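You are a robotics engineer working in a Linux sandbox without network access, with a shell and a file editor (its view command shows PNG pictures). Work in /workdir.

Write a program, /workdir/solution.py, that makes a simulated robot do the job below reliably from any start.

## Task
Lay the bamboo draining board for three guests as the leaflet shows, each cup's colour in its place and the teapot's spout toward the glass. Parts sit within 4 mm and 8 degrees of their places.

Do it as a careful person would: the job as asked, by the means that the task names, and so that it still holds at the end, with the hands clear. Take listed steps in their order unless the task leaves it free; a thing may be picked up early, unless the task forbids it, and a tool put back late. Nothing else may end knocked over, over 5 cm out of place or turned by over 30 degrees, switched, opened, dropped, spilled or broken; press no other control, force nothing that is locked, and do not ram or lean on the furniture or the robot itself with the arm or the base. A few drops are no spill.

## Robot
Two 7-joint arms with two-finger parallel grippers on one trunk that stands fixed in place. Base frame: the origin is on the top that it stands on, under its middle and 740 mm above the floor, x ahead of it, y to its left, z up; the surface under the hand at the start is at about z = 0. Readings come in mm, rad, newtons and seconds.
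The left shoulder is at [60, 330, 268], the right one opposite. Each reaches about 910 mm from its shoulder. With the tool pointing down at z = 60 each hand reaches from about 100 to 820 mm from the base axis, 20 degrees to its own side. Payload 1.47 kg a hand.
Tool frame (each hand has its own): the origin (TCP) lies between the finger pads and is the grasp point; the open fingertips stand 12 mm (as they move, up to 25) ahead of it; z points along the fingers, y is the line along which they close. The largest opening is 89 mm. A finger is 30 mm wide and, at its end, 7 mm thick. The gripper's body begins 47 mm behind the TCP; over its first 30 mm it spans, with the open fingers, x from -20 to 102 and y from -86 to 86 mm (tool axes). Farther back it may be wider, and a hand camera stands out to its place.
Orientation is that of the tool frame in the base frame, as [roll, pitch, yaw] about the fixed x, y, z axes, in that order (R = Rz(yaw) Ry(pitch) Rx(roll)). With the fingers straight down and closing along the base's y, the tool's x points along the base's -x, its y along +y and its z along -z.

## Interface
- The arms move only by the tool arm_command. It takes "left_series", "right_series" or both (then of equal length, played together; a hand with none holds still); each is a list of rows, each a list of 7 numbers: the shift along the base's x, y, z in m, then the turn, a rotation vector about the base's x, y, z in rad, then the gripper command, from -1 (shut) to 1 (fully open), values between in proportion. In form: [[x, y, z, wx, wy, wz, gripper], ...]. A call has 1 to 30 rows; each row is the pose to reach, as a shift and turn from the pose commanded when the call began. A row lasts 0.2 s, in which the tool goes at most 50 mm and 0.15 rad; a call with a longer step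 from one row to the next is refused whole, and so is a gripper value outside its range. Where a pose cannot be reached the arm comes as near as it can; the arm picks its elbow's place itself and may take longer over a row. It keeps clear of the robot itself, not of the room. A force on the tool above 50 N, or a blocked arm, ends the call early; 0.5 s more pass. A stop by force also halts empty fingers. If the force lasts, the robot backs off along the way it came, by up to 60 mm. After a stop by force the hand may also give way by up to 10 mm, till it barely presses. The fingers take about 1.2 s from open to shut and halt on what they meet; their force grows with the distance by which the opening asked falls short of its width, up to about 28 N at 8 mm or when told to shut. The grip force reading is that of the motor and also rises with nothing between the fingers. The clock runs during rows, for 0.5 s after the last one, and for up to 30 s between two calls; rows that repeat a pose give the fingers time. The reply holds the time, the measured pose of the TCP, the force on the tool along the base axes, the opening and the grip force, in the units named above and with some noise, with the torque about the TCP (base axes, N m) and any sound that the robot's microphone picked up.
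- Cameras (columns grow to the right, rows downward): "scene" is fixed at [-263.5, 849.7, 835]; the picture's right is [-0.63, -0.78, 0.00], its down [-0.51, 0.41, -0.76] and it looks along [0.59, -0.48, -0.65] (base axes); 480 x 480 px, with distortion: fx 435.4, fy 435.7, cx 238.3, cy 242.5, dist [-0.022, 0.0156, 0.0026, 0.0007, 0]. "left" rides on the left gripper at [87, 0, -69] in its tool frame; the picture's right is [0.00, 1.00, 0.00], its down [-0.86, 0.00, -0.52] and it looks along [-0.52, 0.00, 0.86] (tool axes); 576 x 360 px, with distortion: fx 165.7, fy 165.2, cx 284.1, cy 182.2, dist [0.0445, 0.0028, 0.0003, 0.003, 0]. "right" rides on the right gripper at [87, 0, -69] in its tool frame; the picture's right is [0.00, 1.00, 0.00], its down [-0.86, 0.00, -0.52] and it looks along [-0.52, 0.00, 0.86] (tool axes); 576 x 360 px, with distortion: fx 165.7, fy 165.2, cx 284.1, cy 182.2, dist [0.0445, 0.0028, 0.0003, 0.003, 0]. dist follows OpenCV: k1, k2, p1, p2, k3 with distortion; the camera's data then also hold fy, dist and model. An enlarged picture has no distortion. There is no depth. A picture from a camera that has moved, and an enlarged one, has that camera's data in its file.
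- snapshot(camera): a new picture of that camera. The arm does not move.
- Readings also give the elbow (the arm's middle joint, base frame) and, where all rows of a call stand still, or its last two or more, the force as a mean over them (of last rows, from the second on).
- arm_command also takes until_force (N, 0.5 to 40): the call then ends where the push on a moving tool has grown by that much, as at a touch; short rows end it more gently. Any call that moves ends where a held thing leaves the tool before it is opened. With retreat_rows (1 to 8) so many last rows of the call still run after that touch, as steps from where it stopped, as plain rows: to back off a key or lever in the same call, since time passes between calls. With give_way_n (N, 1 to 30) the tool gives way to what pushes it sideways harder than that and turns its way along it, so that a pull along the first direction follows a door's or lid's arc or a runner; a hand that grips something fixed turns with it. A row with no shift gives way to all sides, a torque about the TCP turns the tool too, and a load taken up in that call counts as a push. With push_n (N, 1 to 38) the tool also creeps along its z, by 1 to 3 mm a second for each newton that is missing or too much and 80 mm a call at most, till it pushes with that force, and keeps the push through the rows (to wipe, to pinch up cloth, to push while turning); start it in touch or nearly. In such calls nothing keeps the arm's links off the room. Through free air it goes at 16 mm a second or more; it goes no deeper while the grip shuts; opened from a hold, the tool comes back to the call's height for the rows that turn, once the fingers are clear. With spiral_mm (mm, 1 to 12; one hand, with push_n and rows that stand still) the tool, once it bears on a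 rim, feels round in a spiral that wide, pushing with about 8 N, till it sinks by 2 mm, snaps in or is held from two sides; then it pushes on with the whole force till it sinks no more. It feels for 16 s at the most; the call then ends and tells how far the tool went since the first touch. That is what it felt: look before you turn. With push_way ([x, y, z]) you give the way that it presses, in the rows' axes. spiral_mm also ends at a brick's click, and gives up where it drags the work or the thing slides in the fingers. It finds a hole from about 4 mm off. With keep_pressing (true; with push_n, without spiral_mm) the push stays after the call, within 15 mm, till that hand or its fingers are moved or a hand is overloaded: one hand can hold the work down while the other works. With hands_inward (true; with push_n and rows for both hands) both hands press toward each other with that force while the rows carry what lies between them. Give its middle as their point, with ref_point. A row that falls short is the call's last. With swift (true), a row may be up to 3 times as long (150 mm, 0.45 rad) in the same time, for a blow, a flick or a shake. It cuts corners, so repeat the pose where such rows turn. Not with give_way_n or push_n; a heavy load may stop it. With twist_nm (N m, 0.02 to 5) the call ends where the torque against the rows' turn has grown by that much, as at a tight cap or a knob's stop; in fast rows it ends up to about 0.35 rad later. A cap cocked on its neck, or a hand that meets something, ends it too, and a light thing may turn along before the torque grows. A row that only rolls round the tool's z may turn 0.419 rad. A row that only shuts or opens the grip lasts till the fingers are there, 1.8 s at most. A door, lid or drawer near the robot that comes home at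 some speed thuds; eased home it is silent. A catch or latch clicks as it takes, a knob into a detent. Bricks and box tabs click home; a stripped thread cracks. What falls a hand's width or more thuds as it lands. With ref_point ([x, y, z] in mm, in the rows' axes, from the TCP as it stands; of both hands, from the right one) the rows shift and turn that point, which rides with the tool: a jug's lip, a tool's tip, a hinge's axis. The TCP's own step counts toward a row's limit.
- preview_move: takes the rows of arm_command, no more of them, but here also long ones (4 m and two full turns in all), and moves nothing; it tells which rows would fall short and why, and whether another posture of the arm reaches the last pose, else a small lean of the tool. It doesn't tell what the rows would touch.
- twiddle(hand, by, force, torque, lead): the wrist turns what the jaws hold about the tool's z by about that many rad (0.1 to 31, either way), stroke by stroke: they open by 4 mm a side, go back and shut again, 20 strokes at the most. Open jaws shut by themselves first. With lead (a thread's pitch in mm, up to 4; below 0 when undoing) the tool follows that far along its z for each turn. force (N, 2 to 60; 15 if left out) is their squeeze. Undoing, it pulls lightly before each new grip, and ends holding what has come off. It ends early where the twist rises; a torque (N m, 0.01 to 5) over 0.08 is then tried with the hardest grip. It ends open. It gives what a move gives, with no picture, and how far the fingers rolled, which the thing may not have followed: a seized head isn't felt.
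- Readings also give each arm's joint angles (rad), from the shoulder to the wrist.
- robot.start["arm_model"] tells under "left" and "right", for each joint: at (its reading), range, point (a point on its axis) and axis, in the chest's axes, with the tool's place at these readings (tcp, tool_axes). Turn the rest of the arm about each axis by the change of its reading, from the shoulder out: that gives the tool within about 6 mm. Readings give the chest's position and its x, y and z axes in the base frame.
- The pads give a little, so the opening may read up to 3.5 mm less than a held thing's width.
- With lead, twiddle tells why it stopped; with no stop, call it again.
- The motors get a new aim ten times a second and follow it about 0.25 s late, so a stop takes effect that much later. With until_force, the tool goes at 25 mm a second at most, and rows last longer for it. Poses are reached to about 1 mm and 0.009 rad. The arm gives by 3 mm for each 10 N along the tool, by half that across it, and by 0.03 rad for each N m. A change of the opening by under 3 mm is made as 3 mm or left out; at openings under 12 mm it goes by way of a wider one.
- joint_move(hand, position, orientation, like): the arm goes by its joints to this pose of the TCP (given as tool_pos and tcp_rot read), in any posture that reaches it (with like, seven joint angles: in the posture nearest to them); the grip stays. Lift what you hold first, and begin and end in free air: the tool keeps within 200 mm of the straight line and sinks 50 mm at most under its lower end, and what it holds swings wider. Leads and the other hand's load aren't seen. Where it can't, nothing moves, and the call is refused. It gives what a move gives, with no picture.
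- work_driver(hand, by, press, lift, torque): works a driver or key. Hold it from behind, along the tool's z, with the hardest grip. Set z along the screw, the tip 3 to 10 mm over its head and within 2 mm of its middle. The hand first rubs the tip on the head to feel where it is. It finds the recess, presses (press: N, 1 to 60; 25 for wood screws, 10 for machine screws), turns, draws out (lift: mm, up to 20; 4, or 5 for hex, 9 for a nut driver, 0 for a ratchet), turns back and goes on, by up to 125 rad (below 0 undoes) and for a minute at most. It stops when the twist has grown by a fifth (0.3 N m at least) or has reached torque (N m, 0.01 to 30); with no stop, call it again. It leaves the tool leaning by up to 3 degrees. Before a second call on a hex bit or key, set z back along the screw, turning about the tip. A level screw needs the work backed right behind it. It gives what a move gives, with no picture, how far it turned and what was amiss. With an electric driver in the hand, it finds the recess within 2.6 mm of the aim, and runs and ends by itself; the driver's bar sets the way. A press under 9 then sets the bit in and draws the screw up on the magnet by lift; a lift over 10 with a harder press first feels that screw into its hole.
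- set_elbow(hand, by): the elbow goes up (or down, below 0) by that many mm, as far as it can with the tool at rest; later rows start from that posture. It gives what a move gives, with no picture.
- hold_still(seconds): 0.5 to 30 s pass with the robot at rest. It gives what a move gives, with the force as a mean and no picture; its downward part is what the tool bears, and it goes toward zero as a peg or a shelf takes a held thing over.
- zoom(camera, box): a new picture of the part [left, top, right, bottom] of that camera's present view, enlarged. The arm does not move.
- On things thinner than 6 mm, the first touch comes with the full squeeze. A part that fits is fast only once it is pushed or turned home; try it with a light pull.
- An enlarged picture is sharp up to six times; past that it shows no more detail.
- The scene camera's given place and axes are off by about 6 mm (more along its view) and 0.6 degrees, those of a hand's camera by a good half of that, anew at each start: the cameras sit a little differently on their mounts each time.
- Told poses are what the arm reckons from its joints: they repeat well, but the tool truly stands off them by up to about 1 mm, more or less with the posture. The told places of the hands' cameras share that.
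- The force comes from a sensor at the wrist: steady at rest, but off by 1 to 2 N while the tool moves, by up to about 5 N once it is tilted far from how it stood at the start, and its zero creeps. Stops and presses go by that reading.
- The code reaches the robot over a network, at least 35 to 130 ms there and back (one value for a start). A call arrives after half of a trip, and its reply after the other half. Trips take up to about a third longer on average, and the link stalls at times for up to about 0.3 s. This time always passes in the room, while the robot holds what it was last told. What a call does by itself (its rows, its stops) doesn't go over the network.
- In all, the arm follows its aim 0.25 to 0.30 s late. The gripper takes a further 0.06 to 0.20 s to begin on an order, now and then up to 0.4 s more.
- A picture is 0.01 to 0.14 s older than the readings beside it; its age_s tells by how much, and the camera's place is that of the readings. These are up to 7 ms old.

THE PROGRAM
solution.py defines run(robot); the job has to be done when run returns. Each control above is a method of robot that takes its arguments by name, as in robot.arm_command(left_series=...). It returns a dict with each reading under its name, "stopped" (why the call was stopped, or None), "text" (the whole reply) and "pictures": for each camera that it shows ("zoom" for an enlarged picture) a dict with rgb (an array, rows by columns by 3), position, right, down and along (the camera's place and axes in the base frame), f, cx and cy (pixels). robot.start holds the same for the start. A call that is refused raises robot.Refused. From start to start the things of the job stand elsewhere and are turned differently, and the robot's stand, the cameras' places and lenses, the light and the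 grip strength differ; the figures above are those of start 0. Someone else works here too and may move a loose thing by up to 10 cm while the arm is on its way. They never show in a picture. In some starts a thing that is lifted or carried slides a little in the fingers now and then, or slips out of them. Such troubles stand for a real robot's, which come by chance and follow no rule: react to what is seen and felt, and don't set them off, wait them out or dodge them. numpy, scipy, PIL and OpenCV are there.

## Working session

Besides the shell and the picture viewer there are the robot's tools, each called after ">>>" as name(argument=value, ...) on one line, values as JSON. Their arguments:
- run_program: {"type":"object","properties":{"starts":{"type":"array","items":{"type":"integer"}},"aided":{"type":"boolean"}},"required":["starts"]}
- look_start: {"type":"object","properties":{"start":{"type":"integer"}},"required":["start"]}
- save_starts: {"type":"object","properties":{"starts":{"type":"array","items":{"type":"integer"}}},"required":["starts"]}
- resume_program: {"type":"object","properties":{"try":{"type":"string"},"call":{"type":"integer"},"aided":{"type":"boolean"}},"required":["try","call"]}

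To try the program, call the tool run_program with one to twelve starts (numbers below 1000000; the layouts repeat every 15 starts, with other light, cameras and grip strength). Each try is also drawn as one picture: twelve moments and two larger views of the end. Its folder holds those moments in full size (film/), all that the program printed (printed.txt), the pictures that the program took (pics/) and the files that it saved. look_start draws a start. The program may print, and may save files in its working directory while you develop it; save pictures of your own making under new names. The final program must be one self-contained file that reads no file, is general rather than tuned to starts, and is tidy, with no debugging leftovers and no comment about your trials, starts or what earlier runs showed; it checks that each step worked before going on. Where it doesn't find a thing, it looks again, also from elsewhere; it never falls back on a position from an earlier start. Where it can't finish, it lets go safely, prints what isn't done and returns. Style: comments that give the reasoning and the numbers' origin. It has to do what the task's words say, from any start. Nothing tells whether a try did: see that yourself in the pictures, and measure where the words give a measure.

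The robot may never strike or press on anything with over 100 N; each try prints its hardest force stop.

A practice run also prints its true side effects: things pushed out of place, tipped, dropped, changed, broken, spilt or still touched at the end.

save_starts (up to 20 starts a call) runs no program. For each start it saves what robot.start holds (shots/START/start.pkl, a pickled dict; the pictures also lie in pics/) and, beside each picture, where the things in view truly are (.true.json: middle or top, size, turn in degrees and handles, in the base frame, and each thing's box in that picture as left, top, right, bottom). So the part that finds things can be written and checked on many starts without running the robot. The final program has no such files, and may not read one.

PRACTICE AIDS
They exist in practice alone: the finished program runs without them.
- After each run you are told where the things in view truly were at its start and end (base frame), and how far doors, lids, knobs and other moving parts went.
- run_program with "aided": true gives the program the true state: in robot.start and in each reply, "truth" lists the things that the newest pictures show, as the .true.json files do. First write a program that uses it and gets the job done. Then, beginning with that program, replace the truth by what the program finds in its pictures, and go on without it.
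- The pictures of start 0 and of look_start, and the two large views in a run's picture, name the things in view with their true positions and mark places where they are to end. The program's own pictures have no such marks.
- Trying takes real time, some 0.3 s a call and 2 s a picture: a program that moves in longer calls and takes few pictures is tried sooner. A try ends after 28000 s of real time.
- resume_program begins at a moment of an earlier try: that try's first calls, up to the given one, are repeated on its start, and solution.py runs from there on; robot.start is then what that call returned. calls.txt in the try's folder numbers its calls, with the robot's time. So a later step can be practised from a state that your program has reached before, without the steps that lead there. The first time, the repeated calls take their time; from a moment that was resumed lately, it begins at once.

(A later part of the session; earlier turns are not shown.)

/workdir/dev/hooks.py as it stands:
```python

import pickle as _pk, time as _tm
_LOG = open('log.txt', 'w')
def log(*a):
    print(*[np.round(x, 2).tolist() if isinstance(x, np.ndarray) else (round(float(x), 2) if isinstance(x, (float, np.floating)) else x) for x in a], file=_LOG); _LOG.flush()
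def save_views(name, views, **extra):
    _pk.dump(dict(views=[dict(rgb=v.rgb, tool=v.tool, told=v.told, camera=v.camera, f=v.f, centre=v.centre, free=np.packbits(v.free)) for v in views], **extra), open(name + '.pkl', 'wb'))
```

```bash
        room = min(gap(points, blocks[blocks[:, 6] > points[:, 2].min() - 0.5]), self.link_room(arm, tool))
        if room < 3:
            return np.inf
        return (max(0, 20 - room) / 8) ** 2 + (max(0, 40 - slack) / 30) ** 2 + 0.05 * twist ** 2

    def best_turn(self, arm, thing, pose, grip, rise, opening):
        """The strain and the tool's pose for the best of the ways round in which the part is the same."""
        blocks = self.scene.blocks(thing)
        tools = [pose @ upright(0, 0, 0, turn) @ grip for turn in np.arange(0, 6.28, thing.shape.period or np.pi / 12)]
        return min(((self.strain(arm, tool, rise, opening, blocks), tool) for tool in tools), key=lambda pair: pair[0])

    def best_place(self, arm, thing, goal, grip):
        return self.best_turn(arm, thing, goal, grip, thing.sink + HOVER, thing.shape.width + OPEN_TO_LEAVE)

    def picks(self, thing, pose):
        """All workable (cost, arm, grip, tool) for the part at this pose, the best first."""
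        shape = thing.shape
        options = [(cost + strain, arm, grip, tool) for arm in self.arms for cost, grip in grips_for(shape)
                   for strain, tool in [self.best_turn(arm, thing, pose, grip, hover_height(shape), shape.width + OPEN_TO_PICK)]]
        return sorted((option for option in options if option[0] < np.inf), key=lambda option: option[0])

    def best_move(self, thing, picks, goal):
        best = Plan(np.inf)
        for cost, arm, grip, tool in picks:
            if cost >= best.cost:
                break
            cost += self.best_place(arm, thing, goal, grip)[0]
            if cost < best.cost:
                best = Plan(cost, arm, tool)
        return best

    def free_spots(self, thing, arms):
        """Open places on the table, those first that lie at a handy distance (400 mm) for these arms."""
        x0, x1, y0, y1 = self.scene.table
        blocks, spots = self.scene.blocks(thing), []
        for x, y in itertools.product(np.arange(x0 + 80, x1 - 150, 30), np.arange(y0 + 80, y1 - 80, 30)):
            room = gap(np.array([(x, y, 0)]), blocks) - thing.shape.radius
            if room > 25:
                stretch = max(abs(np.hypot(*(arm.shoulder[:2] - (x, y))) - 400) for arm in arms)
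                spots.append((max(stretch, 80) + 4 * max(0, 45 - room), x, y))
        chosen = []
        for _, x, y in sorted(spots):
            if all(apart(spot, upright(x, y)) > 80 for spot in chosen):
                chosen.append(upright(x, y))
        turns = np.arange(0, thing.shape.period, np.pi / 3) if thing.shape.period else [0.0]
        return [spot @ upright(0, 0, 0, turn) for spot in chosen[:4] for turn in turns]

    def plan(self, thing):
        """Straight to its place if that is easy, else by way of the table, to change the grip or the hand."""
        picks = self.picks(thing, levelled(thing.pose))
        best = self.best_move(thing, picks, thing.goal)
        if picks and best.cost > 4:
            placers = [arm for arm in self.arms if arm.slack(raised(tool_pose(thing.goal[:3, 3], 0), 100)) > 0]
            for spot in self.free_spots(thing, [picks[0][1], *placers[:1]] if picks[0][1] not in placers else [picks[0][1]]):
                first = self.best_move(thing, picks, spot)
                if first.cost + 2 < best.cost:
                    cost = first.cost + 2 + self.best_move(thing, self.picks(thing, spot), thing.goal).cost
                    if cost < best.cost:
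                        best = Plan(cost, first.arm, first.pick, spot)
        if best.arm is None:
            raise Trouble(f"no hand has room to move the {thing.name}")
        return best

    def way(self, arm, goal):
        """Stances that lead to a pose over everything, and no higher than needed: a part that slips falls less far.

        The first is straight over the hand and the last straight over the goal.
        """
        held = [thing for thing in self.scene.parts if thing.carrier is arm]
        blocks = self.scene.blocks(*held)
        points = np.vstack([hand_points(round(arm.opening)),
                            *(apply(thing.offset, np.vstack(thing.shape.hulls)) for thing in held)])

        def clear(a, b, room):
            change = np.abs(b - a)
            count = 2 + int((change[0] + a[0] * change[1] + change[2] + 100 * change[3] + 300 * change[4]) / 20)
            tools = (arm.tool_at(stance) for stance in np.linspace(a, b, count))
            return all(arm.slack(tool) >= -3 and gap(apply(tool, points), blocks) >= room
                       and self.link_room(arm, tool) >= min(room, 3) for tool in tools)

        ends = np.array([arm.stance_of(arm.aim), arm.stance_of(goal)])
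        for room in (20, 10, 2):
            for height in np.arange(ends[:, 2].min(), 460, 15):
                first, last = np.maximum(ends, (-np.inf, -np.inf, height, -np.inf, -np.inf))
                # To get round the leaflet or away from the wall, go at a middling radius.
                for middle in ([], *([np.array([radius, *end[1:]]) for end in (first, last)] for radius in (430, 330))):
                    stances = [first, *middle, last]
                    if all(clear(a, b, room) for a, b in zip(stances, stances[1:])):
                        return stances
        raise Trouble(f"no clear way for the {arm.side} hand")
EOF
cat > src/70_job.py <<'EOF'


# ---------------------------------------------------------------------------
# The job.
# ---------------------------------------------------------------------------

TOUCH = 5.0         # N; the force reading is off by up to 2 N while the tool moves
SURVEY_HEIGHT = 300  # of the TCP, which keeps the fingertips over the leaflet's 265 mm
PARK_HEIGHT = 450    # over the other hand's camera, and so out of its pictures
ALL_ROUND = (-2.1, 0.0, 2.1)  # twists at which the camera's 120 degrees add up to a circle


class Job:
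    def __init__(self, robot):
        self.arms = [Arm(robot, side) for side in ("left", "right")]
        self.scene = Scene()
        self.planner = Planner(self.scene, self.arms)
        self.parked = set()

    # Moving about.

    def travel(self, arm, goal):
        """Straight up, across by the joints, and straight down to the goal."""
        stances = self.planner.way(arm, goal)
        log("  travel", arm.side, np.array(stances))  #D
        self.parked.discard(arm)
        rise = stances[0][2] - arm.aim[2, 3]
        if rise > 1 and not arm.slide(raised(arm.aim, rise)):
            raise Trouble(f"the {arm.side} hand could not rise")
        for a, b in zip(stances, stances[1:]):
            # The joints bow a way by about 12 mm in 160, which is within the room left for it.
            for stance in np.linspace(a, b, 2 + int(np.hypot(*(b - a)[[0, 2]]) / 160))[1:]:
                arm.swing(arm.tool_at(stance))
        if not arm.slide(goal):
            raise Trouble(f"the {arm.side} hand could not come down")

    def park(self, arm):
        """High up and out to its own side, as far as the wall lets it."""
        if arm not in self.parked:
            sideways = self.scene.wall.pose[1, 3] - 150 - arm.shoulder[1]
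            self.travel(arm, arm.tool_at((330, min(0.9 * arm.outward, np.arcsin(np.clip(sideways / 330, -0.3, 1))), PARK_HEIGHT, 0, 0)))
            self.parked.add(arm)

    def use(self, arm):
        for other in self.arms:
            if other is not arm:
                self.park(other)

    def look_from(self, arm, x, y, height, look, twists=ALL_ROUND):
        """The pictures that look() takes as the wrist turns, from over this point or as near to it as is easy."""
        self.use(arm)
        radius, azimuth, *_ = arm.stance_of(tool_pose((x, y, height), 0))
        views = []
        for twist in sorted(twists, reverse=bool(arm.stance_of(arm.aim)[3] > 0)):
            self.travel(arm, arm.tool_at((np.clip(radius, 330, 560), azimuth, height, twist, 0)))
            views += look()
        return views

    def handiest(self, x, y):
        return min(self.arms, key=lambda arm: abs(np.hypot(*(arm.shoulder[:2] - (x, y))) - 400))

    # Finding things.

    def look_at_board(self, arm):
        halves = ((-180, 10, -110, 110, BOARD_TOP, 100), (-10, 180, -110, 110, BOARD_TOP, 100))
        return [view for half in halves for view in arm.look_at(apply(self.scene.board.pose, corners(half)))]

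    def find_board(self):
        """Nothing is known yet, so the hands stay high, each in front of its own shoulder."""
        for arm in self.arms:
            arm.slide(raised(arm.aim, max(0, SURVEY_HEIGHT + 30 - arm.aim[2, 3])))
        views = []
        for twist, azimuth in ((0, -0.4), (2, -0.3), (-2, -0.3)):
            # The hand that is farther over on the other's side makes room first.
            for arm in sorted(self.arms, key=lambda arm: arm.outward * arm.aim[1, 3]):
                arm.swing(arm.tool_at((420, azimuth * arm.outward, SURVEY_HEIGHT + 30, twist, 0)))
                views += arm.look_wide(2)
            guesses = search(BOARD, views, (100, 650, -650, 650), 3)
            # The cameras' mounts are not measured yet, so pictures disagree by some millimetres.
            pose, score, _ = best_fit(BOARD, guesses, views, FLAT * 7, (12, 8, 5, 3, 2))
            log("board", pose[:3, 3], score)  #D
            if score > THERE:
                self.scene.lay_out(pose)
                return
        raise Trouble("the board is not to be seen")

    def survey(self):
        """Each hand looks all round from two stations on its side, and measures its mount on the board."""
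        scene, views = self.scene, []
        for arm in self.arms:
            x, y = scene.board.pose[:2, 3]
            high = [view for aside in (430, 150)
                    for view in self.look_from(arm, 350, y + arm.outward * aside, SURVEY_HEIGHT, lambda: arm.look_wide(3))]
            low = self.look_from(arm, x, y, 180, lambda: self.look_at_board(arm))
            arm.mount, pose = fit_mount(BOARD, scene.board.pose, high + low)
            score, _ = support(BOARD, pose, low)
            log("mount", arm.mount[:3, 3], Rotation.from_matrix(arm.mount[:3, :3]).as_rotvec() * 1000, pose[:3, 3], np.degrees(yaw_of(pose)), score)  #D
            if score < FOUND:
                raise Trouble("the board is not where it was first seen")
            scene.board.put(pose)
            views += high
        scene.find_leaflet(views)
        scene.find(scene.parts, views, scene.table)

    def look_for_lost(self, x, y, reach):
        """Look all round from over a point for whatever is missing."""
        lost = [part for part in self.scene.parts if part.offset is None]
        if lost:
            arm = self.handiest(x, y)
            views = self.look_from(arm, x, y, SURVEY_HEIGHT, lambda: arm.look_wide(3))
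            x0, x1, y0, y1 = self.scene.table
            self.scene.find(lost, views, (max(x0, x - reach), min(x1, x + reach), max(y0, y - reach), min(y1, y + reach)))

    def look_everywhere(self):
        y = self.scene.board.pose[1, 3]
        for x, aside in ((480, -300), (480, 300), (200, 0), (250, -480), (250, 480)):
            self.look_for_lost(x, y + aside, 450)

    def check_board(self, arm, place, reach):
        """Measure the board afresh round a place on it: a hand's errors then drop out of its aim."""
        scene = self.scene
        views = arm.look_at(corners((*around(place, reach), BOARD_TOP, BOARD_TOP)))
        pose, score, seen = scene.measure(scene.board, views, 130, UPRIGHT)
        if score < FOUND or seen < 0.08:
            raise Trouble("the board is not to be seen")
        scene.board.put(pose)
        return views

    def check_neighbours(self, arm, place, thing):
        """Someone may have moved a thing by up to 100 mm, and the hand needs some 90 mm round it."""
        scene = self.scene
        views = arm.look_at(corners((*around(place, 170), 0, 50)))
        for other in scene.known(thing, scene.stand, scene.wall, scene.leaflet):
            if other.carrier is None and gap(place[None, :3, 3] * (1, 1, 0), np.array(other.blocks())) < 100:
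                _, score, seen = scene.measure(other, views, 6, FLAT)
                if score < THERE and seen > 0.5:
                    self.look_nearby(other, views)

    def look_nearby(self, thing, views):
        """Search these pictures for a thing that is not where it was; tells whether it turned up."""
        scene, last, carrier = self.scene, thing.pose, thing.carrier
        if thing is scene.board:
            pose, score, seen = scene.measure(thing, views, 130, FLAT)
            found = score > FOUND and seen > 0.3
            thing.put(pose if found else last)
            return found
        thing.put(None)
        scene.find([thing], views, around(last, 140))
        if thing.offset is None:
            thing.put(last, carrier)
            return False
        return True

    def sight(self, arm, thing, freedom):
        """Measure a part from close by.  If it is gone, look for it, and have the step begun again."""
        scene, last = self.scene, thing.pose
        pose, score, seen = scene.measure(thing, arm.look_at(thing.points * 1.2 - 0.2 * thing.points.mean(axis=0)), 12, freedom)
        if score > THERE and seen > 0.25:
            thing.put(pose, thing.carrier)
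            return
        if not self.look_nearby(thing, arm.look_wide(2)):
            scene.forget(thing)
            self.look_for_lost(*last[:2, 3], 250)
        raise Trouble(f"the {thing.name} is not where it was")

    # Handling a part.

    def lower(self, arm, tool):
        """Come down feeling for a touch; what is met on the way is left again at once."""
        if not arm.slide(tool, 5, until_force=TOUCH):
            log("  stopped", arm.stopped, (arm.pose - tool)[:3, 3])  #D
            arm.slide(raised(arm.aim, 20))
            raise Trouble(f"the {arm.side} hand met something")

    def pick(self, thing, plan):
        arm, shape, planned = plan.arm, thing.shape, levelled(thing.pose)
        grip = inverse(planned) @ plan.pick
        freedom = ASKEW if tilt_of(thing.pose) > 0.03 else UPRIGHT
        self.use(arm)
        try:
            self.travel(arm, raised(plan.pick, hover_height(shape)))
            if not arm.reaches(plan.pick):
                raise Trouble(f"the {thing.name} is out of reach that way")
        except Trouble:
            self.planner.refused.append((arm, plan.pick))
            raise
        self.check_neighbours(arm, planned, thing)
        arm.asked = shape.width + OPEN_TO_PICK
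        # Look from the hover, from just over the part, and with the fingers round it.
        for rise in (shape.height - shape.tips + 10, 0):
            self.sight(arm, thing, freedom if rise == 0 or freedom is ASKEW else FLAT)
            tool = shape.turned_like(levelled(thing.pose), planned) @ grip
            if apart(tool, plan.pick) > 10 or self.planner.strain(arm, tool, 0, arm.asked, self.scene.blocks(thing)) == np.inf:
                raise Trouble(f"things have moved round the {thing.name}")
            self.lower(arm, raised(tool, rise))
        self.sight(arm, thing, freedom)
        self.scene.measure(thing, arm.look_at(thing.points), 5, ASKEW)  #D
        arm.grip(0)
        log("  gripped", arm.opening, "offset", (inverse(arm.pose) @ thing.pose)[:3, 3])  #D
        if abs(arm.opening - (shape.width - 1.5)) > 4:
            arm.grip(shape.width + OPEN_TO_PICK)
            raise Trouble(f"the fingers did not close on the {thing.name} as they should")
        thing.put(thing.pose, arm)
        self.check_hold(arm, thing)
        arm.slide(raised(arm.aim, 20), 7)
        self.check_hold(arm, thing)

    def check_hold(self, arm, thing):
        """Measure how a part sits in the fingers, where it may have slid."""
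        if arm.opening < thing.shape.width - 8:
            raise Trouble(f"the {thing.name} slipped out of the fingers")
        pose, score, _ = self.scene.measure(thing, arm.look_at(thing.points * 1.2 - 0.2 * thing.points.mean(axis=0)), 10, ASKEW)
        if score < THERE:
            raise Trouble(f"the {thing.name} is not to be seen in the fingers")
        thing.put(pose, arm)

    def goal_seen(self, arm, thing, spot, reach):
        """Where the held part is to go, by a fresh look."""
        if spot is not None:
            return spot
        self.check_board(arm, thing.goal, reach)
        base = thing.base
        if base is not self.scene.board:
            pose, score, seen = self.scene.measure(base, arm.look_at(base.points), 3, FLAT)
            if seen > 0.35 and score < THERE:
                raise Trouble(f"the {base.name} is not where it was")
            if seen > 0.35 and score > 0.65:
                base.put(pose, base.carrier)
        return thing.goal

    def place(self, thing, spot):
        """Set the held part into its seat, or down on this spot of the table."""
        arm, shape, planner = thing.carrier, thing.shape, self.planner
        sink = thing.sink if spot is None else 0
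        goal = thing.goal if spot is None else spot
        for _ in range(3):
            strain, tool = planner.best_place(arm, thing, goal, inverse(thing.offset))
            if strain == np.inf:
                raise Trouble(f"no room to set the {thing.name} down")
            try:
                self.travel(arm, raised(tool, sink + HOVER))
            except Trouble:
                planner.refused.append((arm, tool))
                raise
            self.check_hold(arm, thing)
            planned, goal = goal, self.goal_seen(arm, thing, spot, 150)
            if apart(planned, goal) < 10:
                break
        self.check_neighbours(arm, goal, thing)

        def aim():
            return shape.turned_like(goal, thing.pose) @ inverse(thing.offset)

        self.lower(arm, raised(aim(), sink + 5))
        for attempt in range(4):
            self.check_hold(arm, thing)
            goal = self.goal_seen(arm, thing, spot, 110)
            arm.slide(raised(aim(), sink + 2))
            log("  over", (inverse(goal) @ thing.pose)[:3, 3], "tool err", (arm.pose - arm.aim)[:3, 3])  #D
            arm.slide(raised(aim(), -8), 2, until_force=TOUCH - 1)
            log("  down", (inverse(goal) @ thing.pose)[:3, 3], arm.stopped)  #D
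            if thing.pose[2, 3] - goal[2, 3] < 2.5:
                break
            arm.slide(raised(arm.aim, 5))
        self.let_go(arm, thing, goal, spot is None)

    def let_go(self, arm, thing, goal, on_base):
        pose = thing.shape.turned_like(thing.pose, goal)
        arm.grip(thing.shape.width + OPEN_TO_LEAVE)
        thing.put(pose, thing.base if on_base else None)
        # Slowly at first, in case the part clings to a pad.
        arm.slide(raised(arm.aim, thing.shape.height - thing.shape.tips + 15), 12)
        if on_base:
            self.check_board(arm, goal, 110)
        self.sight(arm, thing, ASKEW)
        log("  left", (inverse(thing.goal if on_base else goal) @ thing.pose)[:3, 3], "home", thing.is_home)  #D

    def lay(self, thing):
        """Bring one part to its place; after any trouble, begin again from what is then seen."""
        for _ in range(6):
            if thing.is_home or not thing.base.is_home:
                return
            try:
                if thing.offset is None:
                    self.look_everywhere()
                    if thing.offset is None:
                        return
                plan = self.planner.plan(thing)
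                log(thing.name, "plan", plan.cost, plan.arm.side, plan.arm.stance_of(plan.pick), None if plan.spot is None else plan.spot[:2, 3], "t", plan.arm.time)  #D
                self.pick(thing, plan)
                self.place(thing, plan.spot)
            except Trouble as trouble:
                print(trouble)
                log("TROUBLE", trouble)  #D
                if isinstance(thing.carrier, Arm):
                    raise

    def work(self):
        self.find_board()
        self.survey()
        self.look_everywhere()
        for part in self.scene.parts:
            self.lay(part)
        for arm in self.arms:
            self.park(arm)


def run(robot):
    job = Job(robot)
    try:
        job.work()
    except Trouble as trouble:
        print(trouble)
    print("Not done:", [part.name for part in job.scene.parts if not part.is_home])
EOF
python3 - <<'EOF'
p='/workdir/src/10_geometry.py'; s=open(p).read()
s=s.replace('''def apart(a, b):''','''def levelled(pose):
    return upright(*pose[:3, 3], yaw_of(pose))


def apart(a, b):''')
open(p,'w').write(s)
p='/workdir/src/20_shapes.py'; s=open(p).read()
s=s.replace('''    def tube_outline(''','''    def turned_like(self, pose, other):
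        """Of the poses in which it looks the same, the one that is turned most nearly like the other."""
        turn = yaw_of(inverse(pose) @ other)
        return pose @ upright(0, 0, 0, turn - wrap(turn, self.period) if self.period else turn)

    def tube_outline(''')
s=s.replace('''GUESTS = ("green", "white", "blue")
''','''# The guests' colours from the left, as log(green / red) and log(blue / green) inside a cup.
# A colour cast moves these by up to 0.2, under half of the way from one to another.
TINTS = {"green": (0.4, -0.38), "white": (0.0, -0.1), "blue": (0.58, 0.63)}
''').replace("GUESTS","TINTS")
open(p,'w').write(s)
p='/workdir/src/30_vision.py'; s=open(p).read()
s=s.replace('''def fit_mount(''','''# How far a fit may go along and about x, y and z: on its floor, at any height, or tipped as well.
FLAT = np.array([3, 3, 0, 0, 0, 0.05])
UPRIGHT = np.array([3, 3, 3, 0, 0, 0.05])
ASKEW = np.array([3, 3, 3, 0.1, 0.1, 0.05])


def best_fit(shape, guesses, views, freedom, reaches=(2.5, 1.5, 1.0, 0.6)):
    """The best pose that a fit reaches from these guesses, its support, and how much of it shows."""
    best = None, 0.0, 0.0
    for guess in guesses if views else []:
        if shape.tubes is not None:
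            guess = spout_turned(shape, fit(shape, guess, views, freedom, reaches), views)
        pose = shape.turned_like(fit(shape, guess, views, freedom, reaches), guess)
        score, seen = support(shape, pose, views)
        if best[0] is None or score > best[1]:
            best = pose, score, seen
    return best


def tipped_ways(shape, pose):
    """Guesses for a part that leans on its seat's edge or has slid in the fingers.

    A rim is 3 mm wide, so a fit from farther off than 2 mm would take one of its edges for the other.
    """
    top = pose_of((0, 0, shape.height))
    return [nudged(pose @ top, (0, 0, rise, *turn, 0)) @ inverse(top) for rise in (-8, -4, 0, 4)
            for turn in ((0, 0), (0.15, 0), (-0.15, 0), (0, 0.15), (0, -0.15))]


def tint_inside(shape, pose, views):
    """A cup's colour as in TINTS.  Its rim often glares white, its inside does not."""
    points = apply(pose, np.vstack([circle(share * shape.width / 2, shape.height)[:, :3] for share in (0.2, 0.4, 0.6)]))
    colours = np.vstack([view.rgb[rows, columns] for view in views
                         for columns, rows in [np.round(view.project(points[view.shows(points)])[0]).astype(int).T]])
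    colours = colours[colours.max(axis=1) < 250]
    return np.median(np.diff(np.log(colours + 10.0)), axis=0) if len(colours) else np.array(TINTS["white"])


def fit_mount(''')
s=s.replace("    spread, so_far = np.maximum(spread, 1e-6), np.zeros(6)\n","    spread, so_far = np.maximum(spread * (1, 1, 1, 1, 1, shape.period > 0), 1e-6), np.zeros(6)\n")
open(p,'w').write(s)
p='/workdir/src/40_arm.py'; s=open(p).read()
s=s.replace('''        self.stopped = reply["stopped"]
''','''        self.stopped = reply["stopped"]
        self.time, self.reply = reply["time_s"], reply  #D
''')
open(p,'w').write(s)
EOF
cat > build.sh <<'EOF'
#!/bin/sh
# build.sh        -> dev build with logging;  build.sh final -> clean build
cd /workdir
if [ "$1" = final ]; then cat src/*.py | grep -v '#D$' > solution.py; else cat src/*.py dev/hooks.py $1 > solution.py; fi
python3 -c "import ast;ast.parse(open('solution.py').read())"
EOF
chmod +x build.sh; ./build.sh
sed -i "s#src/\[1-4\]\*.py#src/*.py#" dev/pk.py; cat >> dev/pk.py <<'EOF'
def log(*a):
    if VERBOSE[0]: print(*[np.round(x, 2).tolist() if isinstance(x, np.ndarray) else (round(float(x), 2) if isinstance(x, (float, np.floating)) else x) for x in a])
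VERBOSE=[True]
EOF
cat > dev/p1.py <<'EOF'
# offline planning on the 15 layouts
import sys; sys.path.insert(0,'/workdir/dev')
from pk import *
import time, json
class R: pass
EXTRA={3:[('stone pot rest',132,540,0)],5:[('green aroma cup',220,-520,0)],6:[('stone pot rest',139,475,0)],10:[('oblong coaster',167,297,0),('green aroma cup',130,-100,0)]}
def scene_for(s):
    r=R(); r.start=pickle.load(open(f'shots/{s}/start.pkl','rb')); T={}
    for f in glob.glob(f'shots/{s}/pics/*.true.json'):
        j=json.load(open(f)); j=j if isinstance(j,list) else j.get('things',j)
        for t in j: T[(t['name'],tuple(t['centre']))]=t
    T=[(t['name'],*t['centre'][:2],t['yaw']) for t in T.values()]+EXTRA.get(s,[])
    job=Job(r); sc=job.scene; b=[t for t in T if 'board' in t[0]][0]; sc.lay_out(upright(b[1],b[2],0,np.radians(b[3])))
    sc.leaflet.put(upright(*{2:(537,-218),6:(549,61),12:(533,292),13:(546,56),7:(546,237)}.get(s,(545,b[2])),0,-np.pi/2))
    for p in sc.parts:
        key=p.name.split()[-1] if 'cup' not in p.name.split()[-1] else p.name
        t=[t for t in T if key in t[0]]
        if t: T.remove(t[0]); p.put(upright(t[0][1],t[0][2],0,np.radians(t[0][3])))
    return job
if __name__=='__main__':
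  for s in map(int,sys.argv[1:]):
    job=scene_for(s); sc=job.scene; pl=job.planner; out=[]; t0=time.time()
    for a in job.arms: a.aim=a.pose=a.tool_at((330,0,450,0,0))
    for p in sc.parts:
        if p.pose is None: p.put(p.goal,p.base); out.append('?'); continue
        for k in range(3):
            try:
                P=pl.plan(p); a=P.arm; hv=raised(P.pick,hover_height(p.shape)); w0=pl.way(a,hv); a.aim=a.pose=P.pick; a.opening=p.shape.width; p.put(p.pose,a); a.aim=a.pose=raised(P.pick,20)
                g=p.goal if P.spot is None else P.spot; st,tool=pl.best_place(a,p,g,inverse(p.offset)); w=pl.way(a,raised(tool,p.sink+HOVER)); a.aim=a.pose=raised(tool,50)
                p.put(g,p.base if P.spot is None else None); S=a.stance_of(P.pick)
                out.append(f"{p.name.split()[-2 if 'cup' in p.name.split()[-1] else -1][:3]}:{a.side[0]}{P.cost:.1f}"+(f"L{S[4]:.2f}" if abs(S[4])>.01 else '')+(f"h{w[0][2]-P.pick[2,3]:.0f}" if w[0][2]-P.pick[2,3]>135 else '')+('v' if len(w)>2 else '')+('' if P.spot is None else f'->{P.spot[:2,3].round().tolist()}'))
            except Trouble as e:
                out.append(f'FAIL({e})'); p.put(p.goal,p.base)
            if p.is_home: break
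    print(s,f'{time.time()-t0:.0f}s',*out)
EOF
python3 dev/p1.py 0 1 2 3 4 5 6 7 > /tmp/a.txt 2>&1 & python3 dev/p1.py 8 9 10 11 12 13 14; wait; cat /tmp/a.txt
```

```text
8 6s jar:l0.0 res:r0.0 gla:r0.0 tea:l0.3 sie:r0.0 lid:l0.0 coa:l1.1L0.35 coa:r0.7L-0.17 coa:l2.4L-0.52v aro:l0.1 aro:l0.0 aro:r0.5L0.17 tas:r0.3v tas:l0.5L-0.17 tas:r0.0
9 9s jar:l0.2 res:l0.8L0.17 gla:r0.0v tea:l0.3 sie:l0.0 lid:l0.1v coa:l1.3L0.35 coa:l0.3 coa:l2.4L-0.52v aro:l1.4L0.17 aro:l0.0 aro:l0.0 tas:r0.3 tas:r0.0v tas:r0.0
10 8s jar:r0.0 res:l0.0 gla:l1.1L-0.35 tea:l0.2 sie:r0.0 lid:l0.0v coa:l1.3 coa:l0.3v FAIL(no clear way for the right hand) aro:l0.0 aro:l0.0 aro:r0.0 tas:l0.4h230 tas:r0.0 tas:l0.0
11 8s jar:l0.0v res:l0.0v gla:l0.0 tea:l0.2v sie:r0.0 lid:l0.0 coa:r1.1L-0.35 coa:l0.4 coa:l2.4L-0.52v aro:r0.1 aro:l0.0 aro:l0.0 tas:r0.2v tas:r0.0 tas:r0.0v
12 8s jar:l0.0 res:l0.0 gla:r0.0v tea:l1.0L-0.17 sie:r0.0 lid:l0.0v coa:l0.8 coa:l0.4 coa:l2.4L-0.52h140 aro:l1.4L0.35 aro:l0.0v aro:l0.0 tas:l0.1 tas:r0.0 tas:r0.0
13 9s jar:l0.0 res:l0.0v gla:r0.5L0.17v tea:l0.3 sie:r0.0 lid:l0.0 coa:r1.4L-0.35 coa:r1.8h140 coa:l2.4L-0.52h140 aro:r0.2v aro:l0.0 aro:l0.0 tas:r0.0v tas:l0.0 tas:r1.0L0.17v
14 8s jar:l0.0 res:l0.0v gla:l0.6L0.17h215 tea:l0.2v sie:l0.5L0.17 lid:l0.0v coa:r0.2 coa:l1.8L0.52 coa:l2.3L-0.52v aro:r0.0v aro:l0.0v aro:r0.0v tas:r0.0v tas:r0.0 tas:r0.0
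0 12s jar:l0.6L0.17v res:l0.0v gla:r0.0v tea:l0.2 sie:l0.0 lid:l0.0v coa:l4.7v->[170.0, -114.0] coa:r1.6L-0.17 coa:l2.2L0.35h140 coa:l2.6v aro:r1.1L-0.35h140 aro:r0.0v aro:r0.0v tas:r0.5L-0.17h140 tas:r0.0 tas:r0.0v
1 7s jar:l0.2 res:l0.0v gla:l0.0 tea:l0.0v sie:r0.0v lid:l0.0v FAIL(no hand has room to move the green cups' coaster) coa:l0.6h140 coa:r4.8L-0.52 aro:r0.0v aro:l0.0 aro:r0.0v tas:r0.0v tas:r0.0v tas:l0.0
2 7s jar:r0.0 res:r0.0 gla:r0.0v tea:r0.2 sie:r0.0 lid:r0.0 coa:l0.2 FAIL(no hand has room to move the white cups' coaster) coa:l2.3L-0.52v aro:r0.0v aro:r1.0L-0.17v aro:r0.5L0.17 tas:r0.0v tas:r0.9L0.17 tas:r0.9L0.17
3 7s jar:l0.0 res:l0.5L0.17 gla:l1.5L0.35h140 tea:l0.2v sie:r0.0v lid:l0.0 FAIL(no hand has room to move the green cups' coaster) coa:l0.4 coa:l2.5L-0.52v aro:r0.2v aro:r0.6L-0.17v aro:l0.0 tas:r0.0v tas:r0.0v tas:r0.0
4 7s jar:r0.0v res:l1.3L0.17h140 gla:r1.6L0.35 tea:l0.1v sie:r0.0 lid:l0.0v coa:r0.2 coa:r0.3 coa:r2.5L-0.52h140 aro:r0.3v aro:l0.2 aro:r0.0 tas:l0.5L-0.17 tas:r0.0 tas:r0.5L0.17
5 7s jar:r0.0 res:l0.0 gla:r0.0v tea:r0.0 sie:r0.0v lid:l0.0v coa:r0.4 coa:l0.4v coa:l2.3L-0.52v aro:r0.0v aro:l0.1v aro:r0.6L0.17h140 tas:r0.0v tas:r0.3 tas:r1.2L0.35
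6 8s jar:l0.0 res:l1.1L0.35 gla:r1.1L0.35 tea:l0.3v sie:l0.0h140 lid:l0.0v coa:r0.2 coa:l0.4h140 coa:l2.4L-0.52h140 aro:r0.0 aro:r1.2L0.35v aro:l0.0 tas:r0.0v tas:l0.0 tas:r0.0
7 5s jar:l0.0 res:l0.3v gla:l0.0v tea:l0.2v sie:r0.0 lid:l0.0v coa:l1.3L0.35 coa:l1.4L0.35 coa:l2.7v aro:l0.5L0.17v aro:r0.0v aro:r0.0v tas:r0.7L-0.17v tas:r0.0 tas:r0.0
```

```bash
cd /workdir && ls && cat build.sh && wc -l src/*.py dev/*.py
```

```text
build.sh
dev
log.txt
mont.py
pics
runs
shots
solution.py
src
start0
tab.py
#!/bin/sh
# build.sh        -> dev build with logging;  build.sh final -> clean build
cd /workdir
if [ "$1" = final ]; then cat src/*.py | grep -v '#D$' > solution.py; else cat src/*.py dev/hooks.py $1 > solution.py; fi
python3 -c "import ast;ast.parse(open('solution.py').read())"
   94 src/10_geometry.py
  127 src/20_shapes.py
  288 src/30_vision.py
  194 src/40_arm.py
  167 src/50_scene.py
  145 src/60_planner.py
  314 src/70_job.py
   26 dev/cam.py
   63 dev/fitdev.py
    7 dev/hooks.py
   24 dev/kin.py
    8 dev/m1.py
   17 dev/m2.py
    9 dev/m3.py
   26 dev/m4.py
   19 dev/m5.py
   30 dev/m6.py
   35 dev/p1.py
   30 dev/pk.py
   28 dev/s1.py
   24 dev/x1.py
    9 dev/x2.py
   23 dev/x3.py
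   43 dev/x4.py
   34 dev/x5.py
   16 dev/x6.py
   32 dev/x7.py
   41 dev/x_base.py
 1873 total
```

```bash
cd /workdir && cat src/00*.py src/10_geometry.py src/20_shapes.py
```

```text
import itertools
from dataclasses import dataclass
from functools import cache, cached_property

import cv2
import numpy as np
from scipy import fft, ndimage
from scipy.spatial.transform import Rotation

# ---------------------------------------------------------------------------
# Geometry.  Lengths are in mm, angles in rad, poses are 4 x 4 matrices.
# ---------------------------------------------------------------------------

UP = np.array([0.0, 0.0, 1.0])


def pose_of(position=(0, 0, 0), turn=(0, 0, 0)):
    pose = np.eye(4)
    pose[:3, :3] = Rotation.from_rotvec(turn).as_matrix()
    pose[:3, 3] = position
    return pose


def upright(x, y, z=0.0, yaw=0.0):
    return pose_of((x, y, z), (0, 0, yaw))


def apply(pose, points):
    return np.asarray(points, float) @ pose[:3, :3].T + pose[:3, 3]


def inverse(pose):
    return np.linalg.inv(pose)


def nudged(pose, step):
    """The pose shifted by step[:3] and turned about its own origin by step[3:]."""
    moved = pose_of(pose[:3, 3] + step[:3], step[3:])
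    moved[:3, :3] = moved[:3, :3] @ pose[:3, :3]
    return moved


def yaw_of(pose):
    return np.arctan2(pose[1, 0], pose[0, 0])


def tilt_of(pose):
    return np.arccos(np.clip(pose[2, 2], -1, 1))


def levelled(pose):
    return upright(*pose[:3, 3], yaw_of(pose))


def apart(a, b):
    """Distance between two poses as seen from above."""
    return np.hypot(*(a[:2, 3] - b[:2, 3]))


def wrap(angle, period=2 * np.pi):
    return (angle + period / 2) % period - period / 2


def corners(box):
    """The eight corners of a box given as (x0, x1, y0, y1, z0, z1)."""
    return np.array(list(itertools.product(box[0:2], box[2:4], box[4:6])), float)


# An outline is an array with one row for each edge point: its place, its
# tangent, and +1 / -1 / 0 for a brighter left side / right side / either.

def circle(radius, z, centre=(0, 0), bright=0, spacing=2.0):
    angle = np.linspace(0, 2 * np.pi, max(16, int(2 * np.pi * radius / spacing)), endpoint=False)
    cos, sin, one = np.cos(angle), np.sin(angle), np.ones_like(angle)
    return np.c_[centre[0] + radius * cos, centre[1] + radius * sin, z * one, -sin, cos, 0 * one, bright * one]


def segment(start, end, bright=0, spacing=2.0):
    start, end = np.array(start, float), np.array(end, float)
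    length = np.linalg.norm(end - start)
    count = max(1, int(length / spacing))
    points = start + np.outer((np.arange(count) + 0.5) / count, end - start)
    return np.c_[points, np.tile((end - start) / length, (count, 1)), np.full(count, bright)]


def rectangle(length, width, z, centre=(0, 0), bright=0, spacing=2.0):
    ends = [(centre[0] + i * length / 2, centre[1] + j * width / 2, z)
            for i, j in ((-1, -1), (1, -1), (1, 1), (-1, 1), (-1, -1))]
    return np.vstack([segment(a, b, bright, spacing) for a, b in zip(ends, ends[1:])])


def carried(pose, outline):
    return np.c_[apply(pose, outline[:, :3]), outline[:, 3:6] @ pose[:3, :3].T, outline[:, 6]]



# ---------------------------------------------------------------------------
# The things of the job.  Their sizes are measured from close pictures; each
# has its origin in the middle of its foot, and z up.
# ---------------------------------------------------------------------------

@dataclass
class Shape:
    edges: np.ndarray        # its sharp edges; those level with the first are the ones searched for
    body: list               # upright blocks that enclose it: (x, y, half length, half width, rounding, top)
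    width: float = 0.0       # between the pads
    tips: float = 0.0        # how high over its foot the fingertips go
    period: float = 0.0      # the turn after which it looks the same; 0 if it is round
    grain: float = 1.0       # of the grid on which it is searched for
    tubes: np.ndarray = None  # an outline of centre lines, with a radius in the last column

    @property
    def height(self):
        return max(block[5] for block in self.body)

    @property
    def radius(self):
        return max(np.hypot(abs(x) + length, abs(y) + width) + rounding for x, y, length, width, rounding, _ in self.body)

    @cached_property
    def hulls(self):
        """For each block, points round its bottom and its top."""
        ring = circle(1.0, 0.0)[:, :2] @ pose_of(turn=(0, 0, 0.01))[:2, :2]
        return [np.array([(*point, z) for point in (x, y) + np.sign(ring) * (length, width) + rounding * ring for z in (0, top)])
                for x, y, length, width, rounding, top in self.body]

    def turned_like(self, pose, other):
        """Of the poses in which it looks the same, the one that is turned most nearly like the other."""
        turn = yaw_of(inverse(pose) @ other)
        return pose @ upright(0, 0, 0, turn - wrap(turn, self.period) if self.period else turn)

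    def tube_outline(self, pose, eye):
        """Round tubes have no edges; their sides lie square to the line of sight."""
        lines = carried(pose, self.tubes)
        side = np.cross(lines[:, 3:6], lines[:, :3] - eye)
        side *= lines[:, 6:] / np.linalg.norm(side, axis=1, keepdims=True)
        outline = np.vstack([np.c_[lines[:, :3] + sign * side, lines[:, 3:6], np.zeros(len(lines))] for sign in (-1, 1)])
        # Behind the belly they are hidden, and before it they are clay on clay.
        sight = outline[:, :3] - eye
        miss = np.linalg.norm(np.cross(sight, apply(pose, BELLY) - eye), axis=1) / np.linalg.norm(sight, axis=1)
        return outline[miss > self.width / 2 + 3]

    def outline_from(self, pose, eye):
        outline = carried(pose, self.edges)
        return outline if self.tubes is None else np.vstack([outline, self.tube_outline(pose, eye)])


def drum(radius, top, x=0.0, y=0.0):
    return x, y, 0.0, 0.0, radius, top


def slab(length, width, top, x=0.0, y=0.0):
    return x, y, length / 2, width / 2, 0.0, top


def rim(outer, inner, z):
    return np.vstack([circle(outer, z, spacing=1.5), circle(inner, z, spacing=1.5)])


def tube(joints):
    """A centre line through these (x, z, radius) in the teapot's middle plane."""
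    return np.vstack([np.c_[line[:, :6], np.linspace(a[2], b[2], len(line))]
                      for a, b in zip(joints, joints[1:])
                      for line in [segment((a[0], 0, a[1]), (b[0], 0, b[1]), spacing=1.5)]])


BOARD_TOP, POCKET_FLOOR = 35.0, 29.0
BELLY = (0, 0, 28)
SPOUT = [(30, 19, 6.0), (41, 26, 5.0), (46, 39, 3.9), (52, 47, 3.2)]
HANDLE = [(-40 + 12 * np.cos(angle), 29 + 12 * np.sin(angle), 2.8) for angle in np.radians(np.arange(45, 316, 15))]

# The board's x runs to the robot's right and its y away from the robot.  Its
# top is brighter than the table and than the pockets, which tells the pockets'
# rims from their floors' edges.  The drain slots are too narrow to measure by.
BOARD = Shape(np.vstack([rectangle(360, 220, BOARD_TOP, bright=1, spacing=3)]
                        + [circle(radius, BOARD_TOP, (x, 48), -1) for x, radius in ((-118, 25.2), (0, 30.2), (118, 22.2))]
                        + [rectangle(102.4, 54.4, BOARD_TOP, (x, -66), -1, 3) for x in (-113, 0, 113)]),
              [slab(360, 220, BOARD_TOP)], period=2 * np.pi, grain=3.0)

# The leaflet is an A3 sheet that leans back on a stand; its origin is the middle of its lower edge.
SHEET = [(-210, 0, 0), (210, 0, 0), (210, 134, 265), (-210, 134, 265)]
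LEAFLET = Shape(np.vstack([segment(a, b, 1, 4) for a, b in zip(SHEET, SHEET[1:] + SHEET[:1])]),
                [slab(420, 195 - 13.4 * k, 26.5 * (k + 1), y=(195 + 13.4 * k) / 2) for k in range(10)],
                period=2 * np.pi, grain=3.0)

# The fingertips stop short of whatever the part is to stand in, and the pads cover its widest place.
JAR = Shape(circle(19.4, 72.5, spacing=1.0), [drum(26, 60), drum(20, 73)], width=52, tips=30)
REST = Shape(rim(29, 20.2, 18), [drum(29, 18)], width=58, tips=8)
GLASS = Shape(rim(26.9, 23.8, 66), [drum(29, 66)], width=58, tips=18)
TEAPOT = Shape(rim(19.9, 16.8, 50), [drum(29, 50), (0, 0, 50, 0, 6, 50)], width=58, tips=15, period=2 * np.pi,
               tubes=np.vstack([tube(SPOUT), tube(HANDLE)]))
LID = Shape(np.vstack([circle(21, 9.2, spacing=1.0), circle(4, 29.2)]), [drum(21, 16), drum(7.5, 29)], width=14.5, tips=18)
SIEVE = Shape(rim(29.4, 26.3, 26), [drum(29.5, 26)], width=59, tips=18.5)
COASTER = Shape(np.vstack([rectangle(100, 52, 17), circle(13.7, 17, (-26, 0)), circle(13.7, 17, (26, 0))]),
                [slab(100, 52, 17)], width=52, tips=8, period=np.pi, grain=1.5)
AROMA_CUP = Shape(rim(16.5, 13.4, 50), [drum(16.5, 50)], width=33, tips=26)
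TASTING_CUP = Shape(rim(24.5, 21.4, 31), [drum(24.5, 31)], width=49, tips=18)

# The robot's own stand: both arms' columns, and the camera pole with its drum and plate.
STAND = Shape(np.zeros((0, 7)), [drum(62, 340, 60, 330), drum(62, 340, 60, -330), drum(52, 75, -5),
                                 slab(202, 60, 112, -29), drum(25, 900, -10)])
# The table is 1400 by 850 mm, with the board near its middle and a wall at its left end.
TABLE_HALF, TABLE_FRONT = 690.0, 760.0
WALL = Shape(np.zeros((0, 7)), [slab(3000, 100, 2000, y=50)])

# The guests' colours from the left, as log(green / red) and log(blue / green) inside a cup.
# A colour cast moves these by up to 0.2, under half of the way from one to another.
TINTS = {"green": (0.4, -0.38), "white": (0.0, -0.1), "blue": (0.58, 0.63)}

# The leaflet's steps in their order: the part, its shape, what it stands on,
# its foot's place on that, and how deep it sinks in there.  The teapot's x is
# its spout, and the glass lies toward the board's +x.
STEPS = ([("leaf jar", JAR, "board", (-118, 48, POCKET_FLOOR), 6),
          ("pot rest", REST, "board", (0, 48, POCKET_FLOOR), 6),
          ("glass", GLASS, "board", (118, 48, POCKET_FLOOR), 6),
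          ("teapot", TEAPOT, "pot rest", (0, 0, 12), 6),
          ("sieve", SIEVE, "glass", (0, 0, 50), 16),
          ("lid", LID, "teapot", (0, 0, 44), 6)]
         + [(f"{guest} cups' coaster", COASTER, "board", (113 * (k - 1), -66, POCKET_FLOOR), 6) for k, guest in enumerate(TINTS)]
         + [(f"{guest} aroma cup", AROMA_CUP, f"{guest} cups' coaster", (-26, 0, 12), 5) for guest in TINTS]
         + [(f"{guest} tasting cup", TASTING_CUP, f"{guest} cups' coaster", (26, 0, 12), 5) for guest in TINTS])cat: 'src/00*.py': No such file or directory
```

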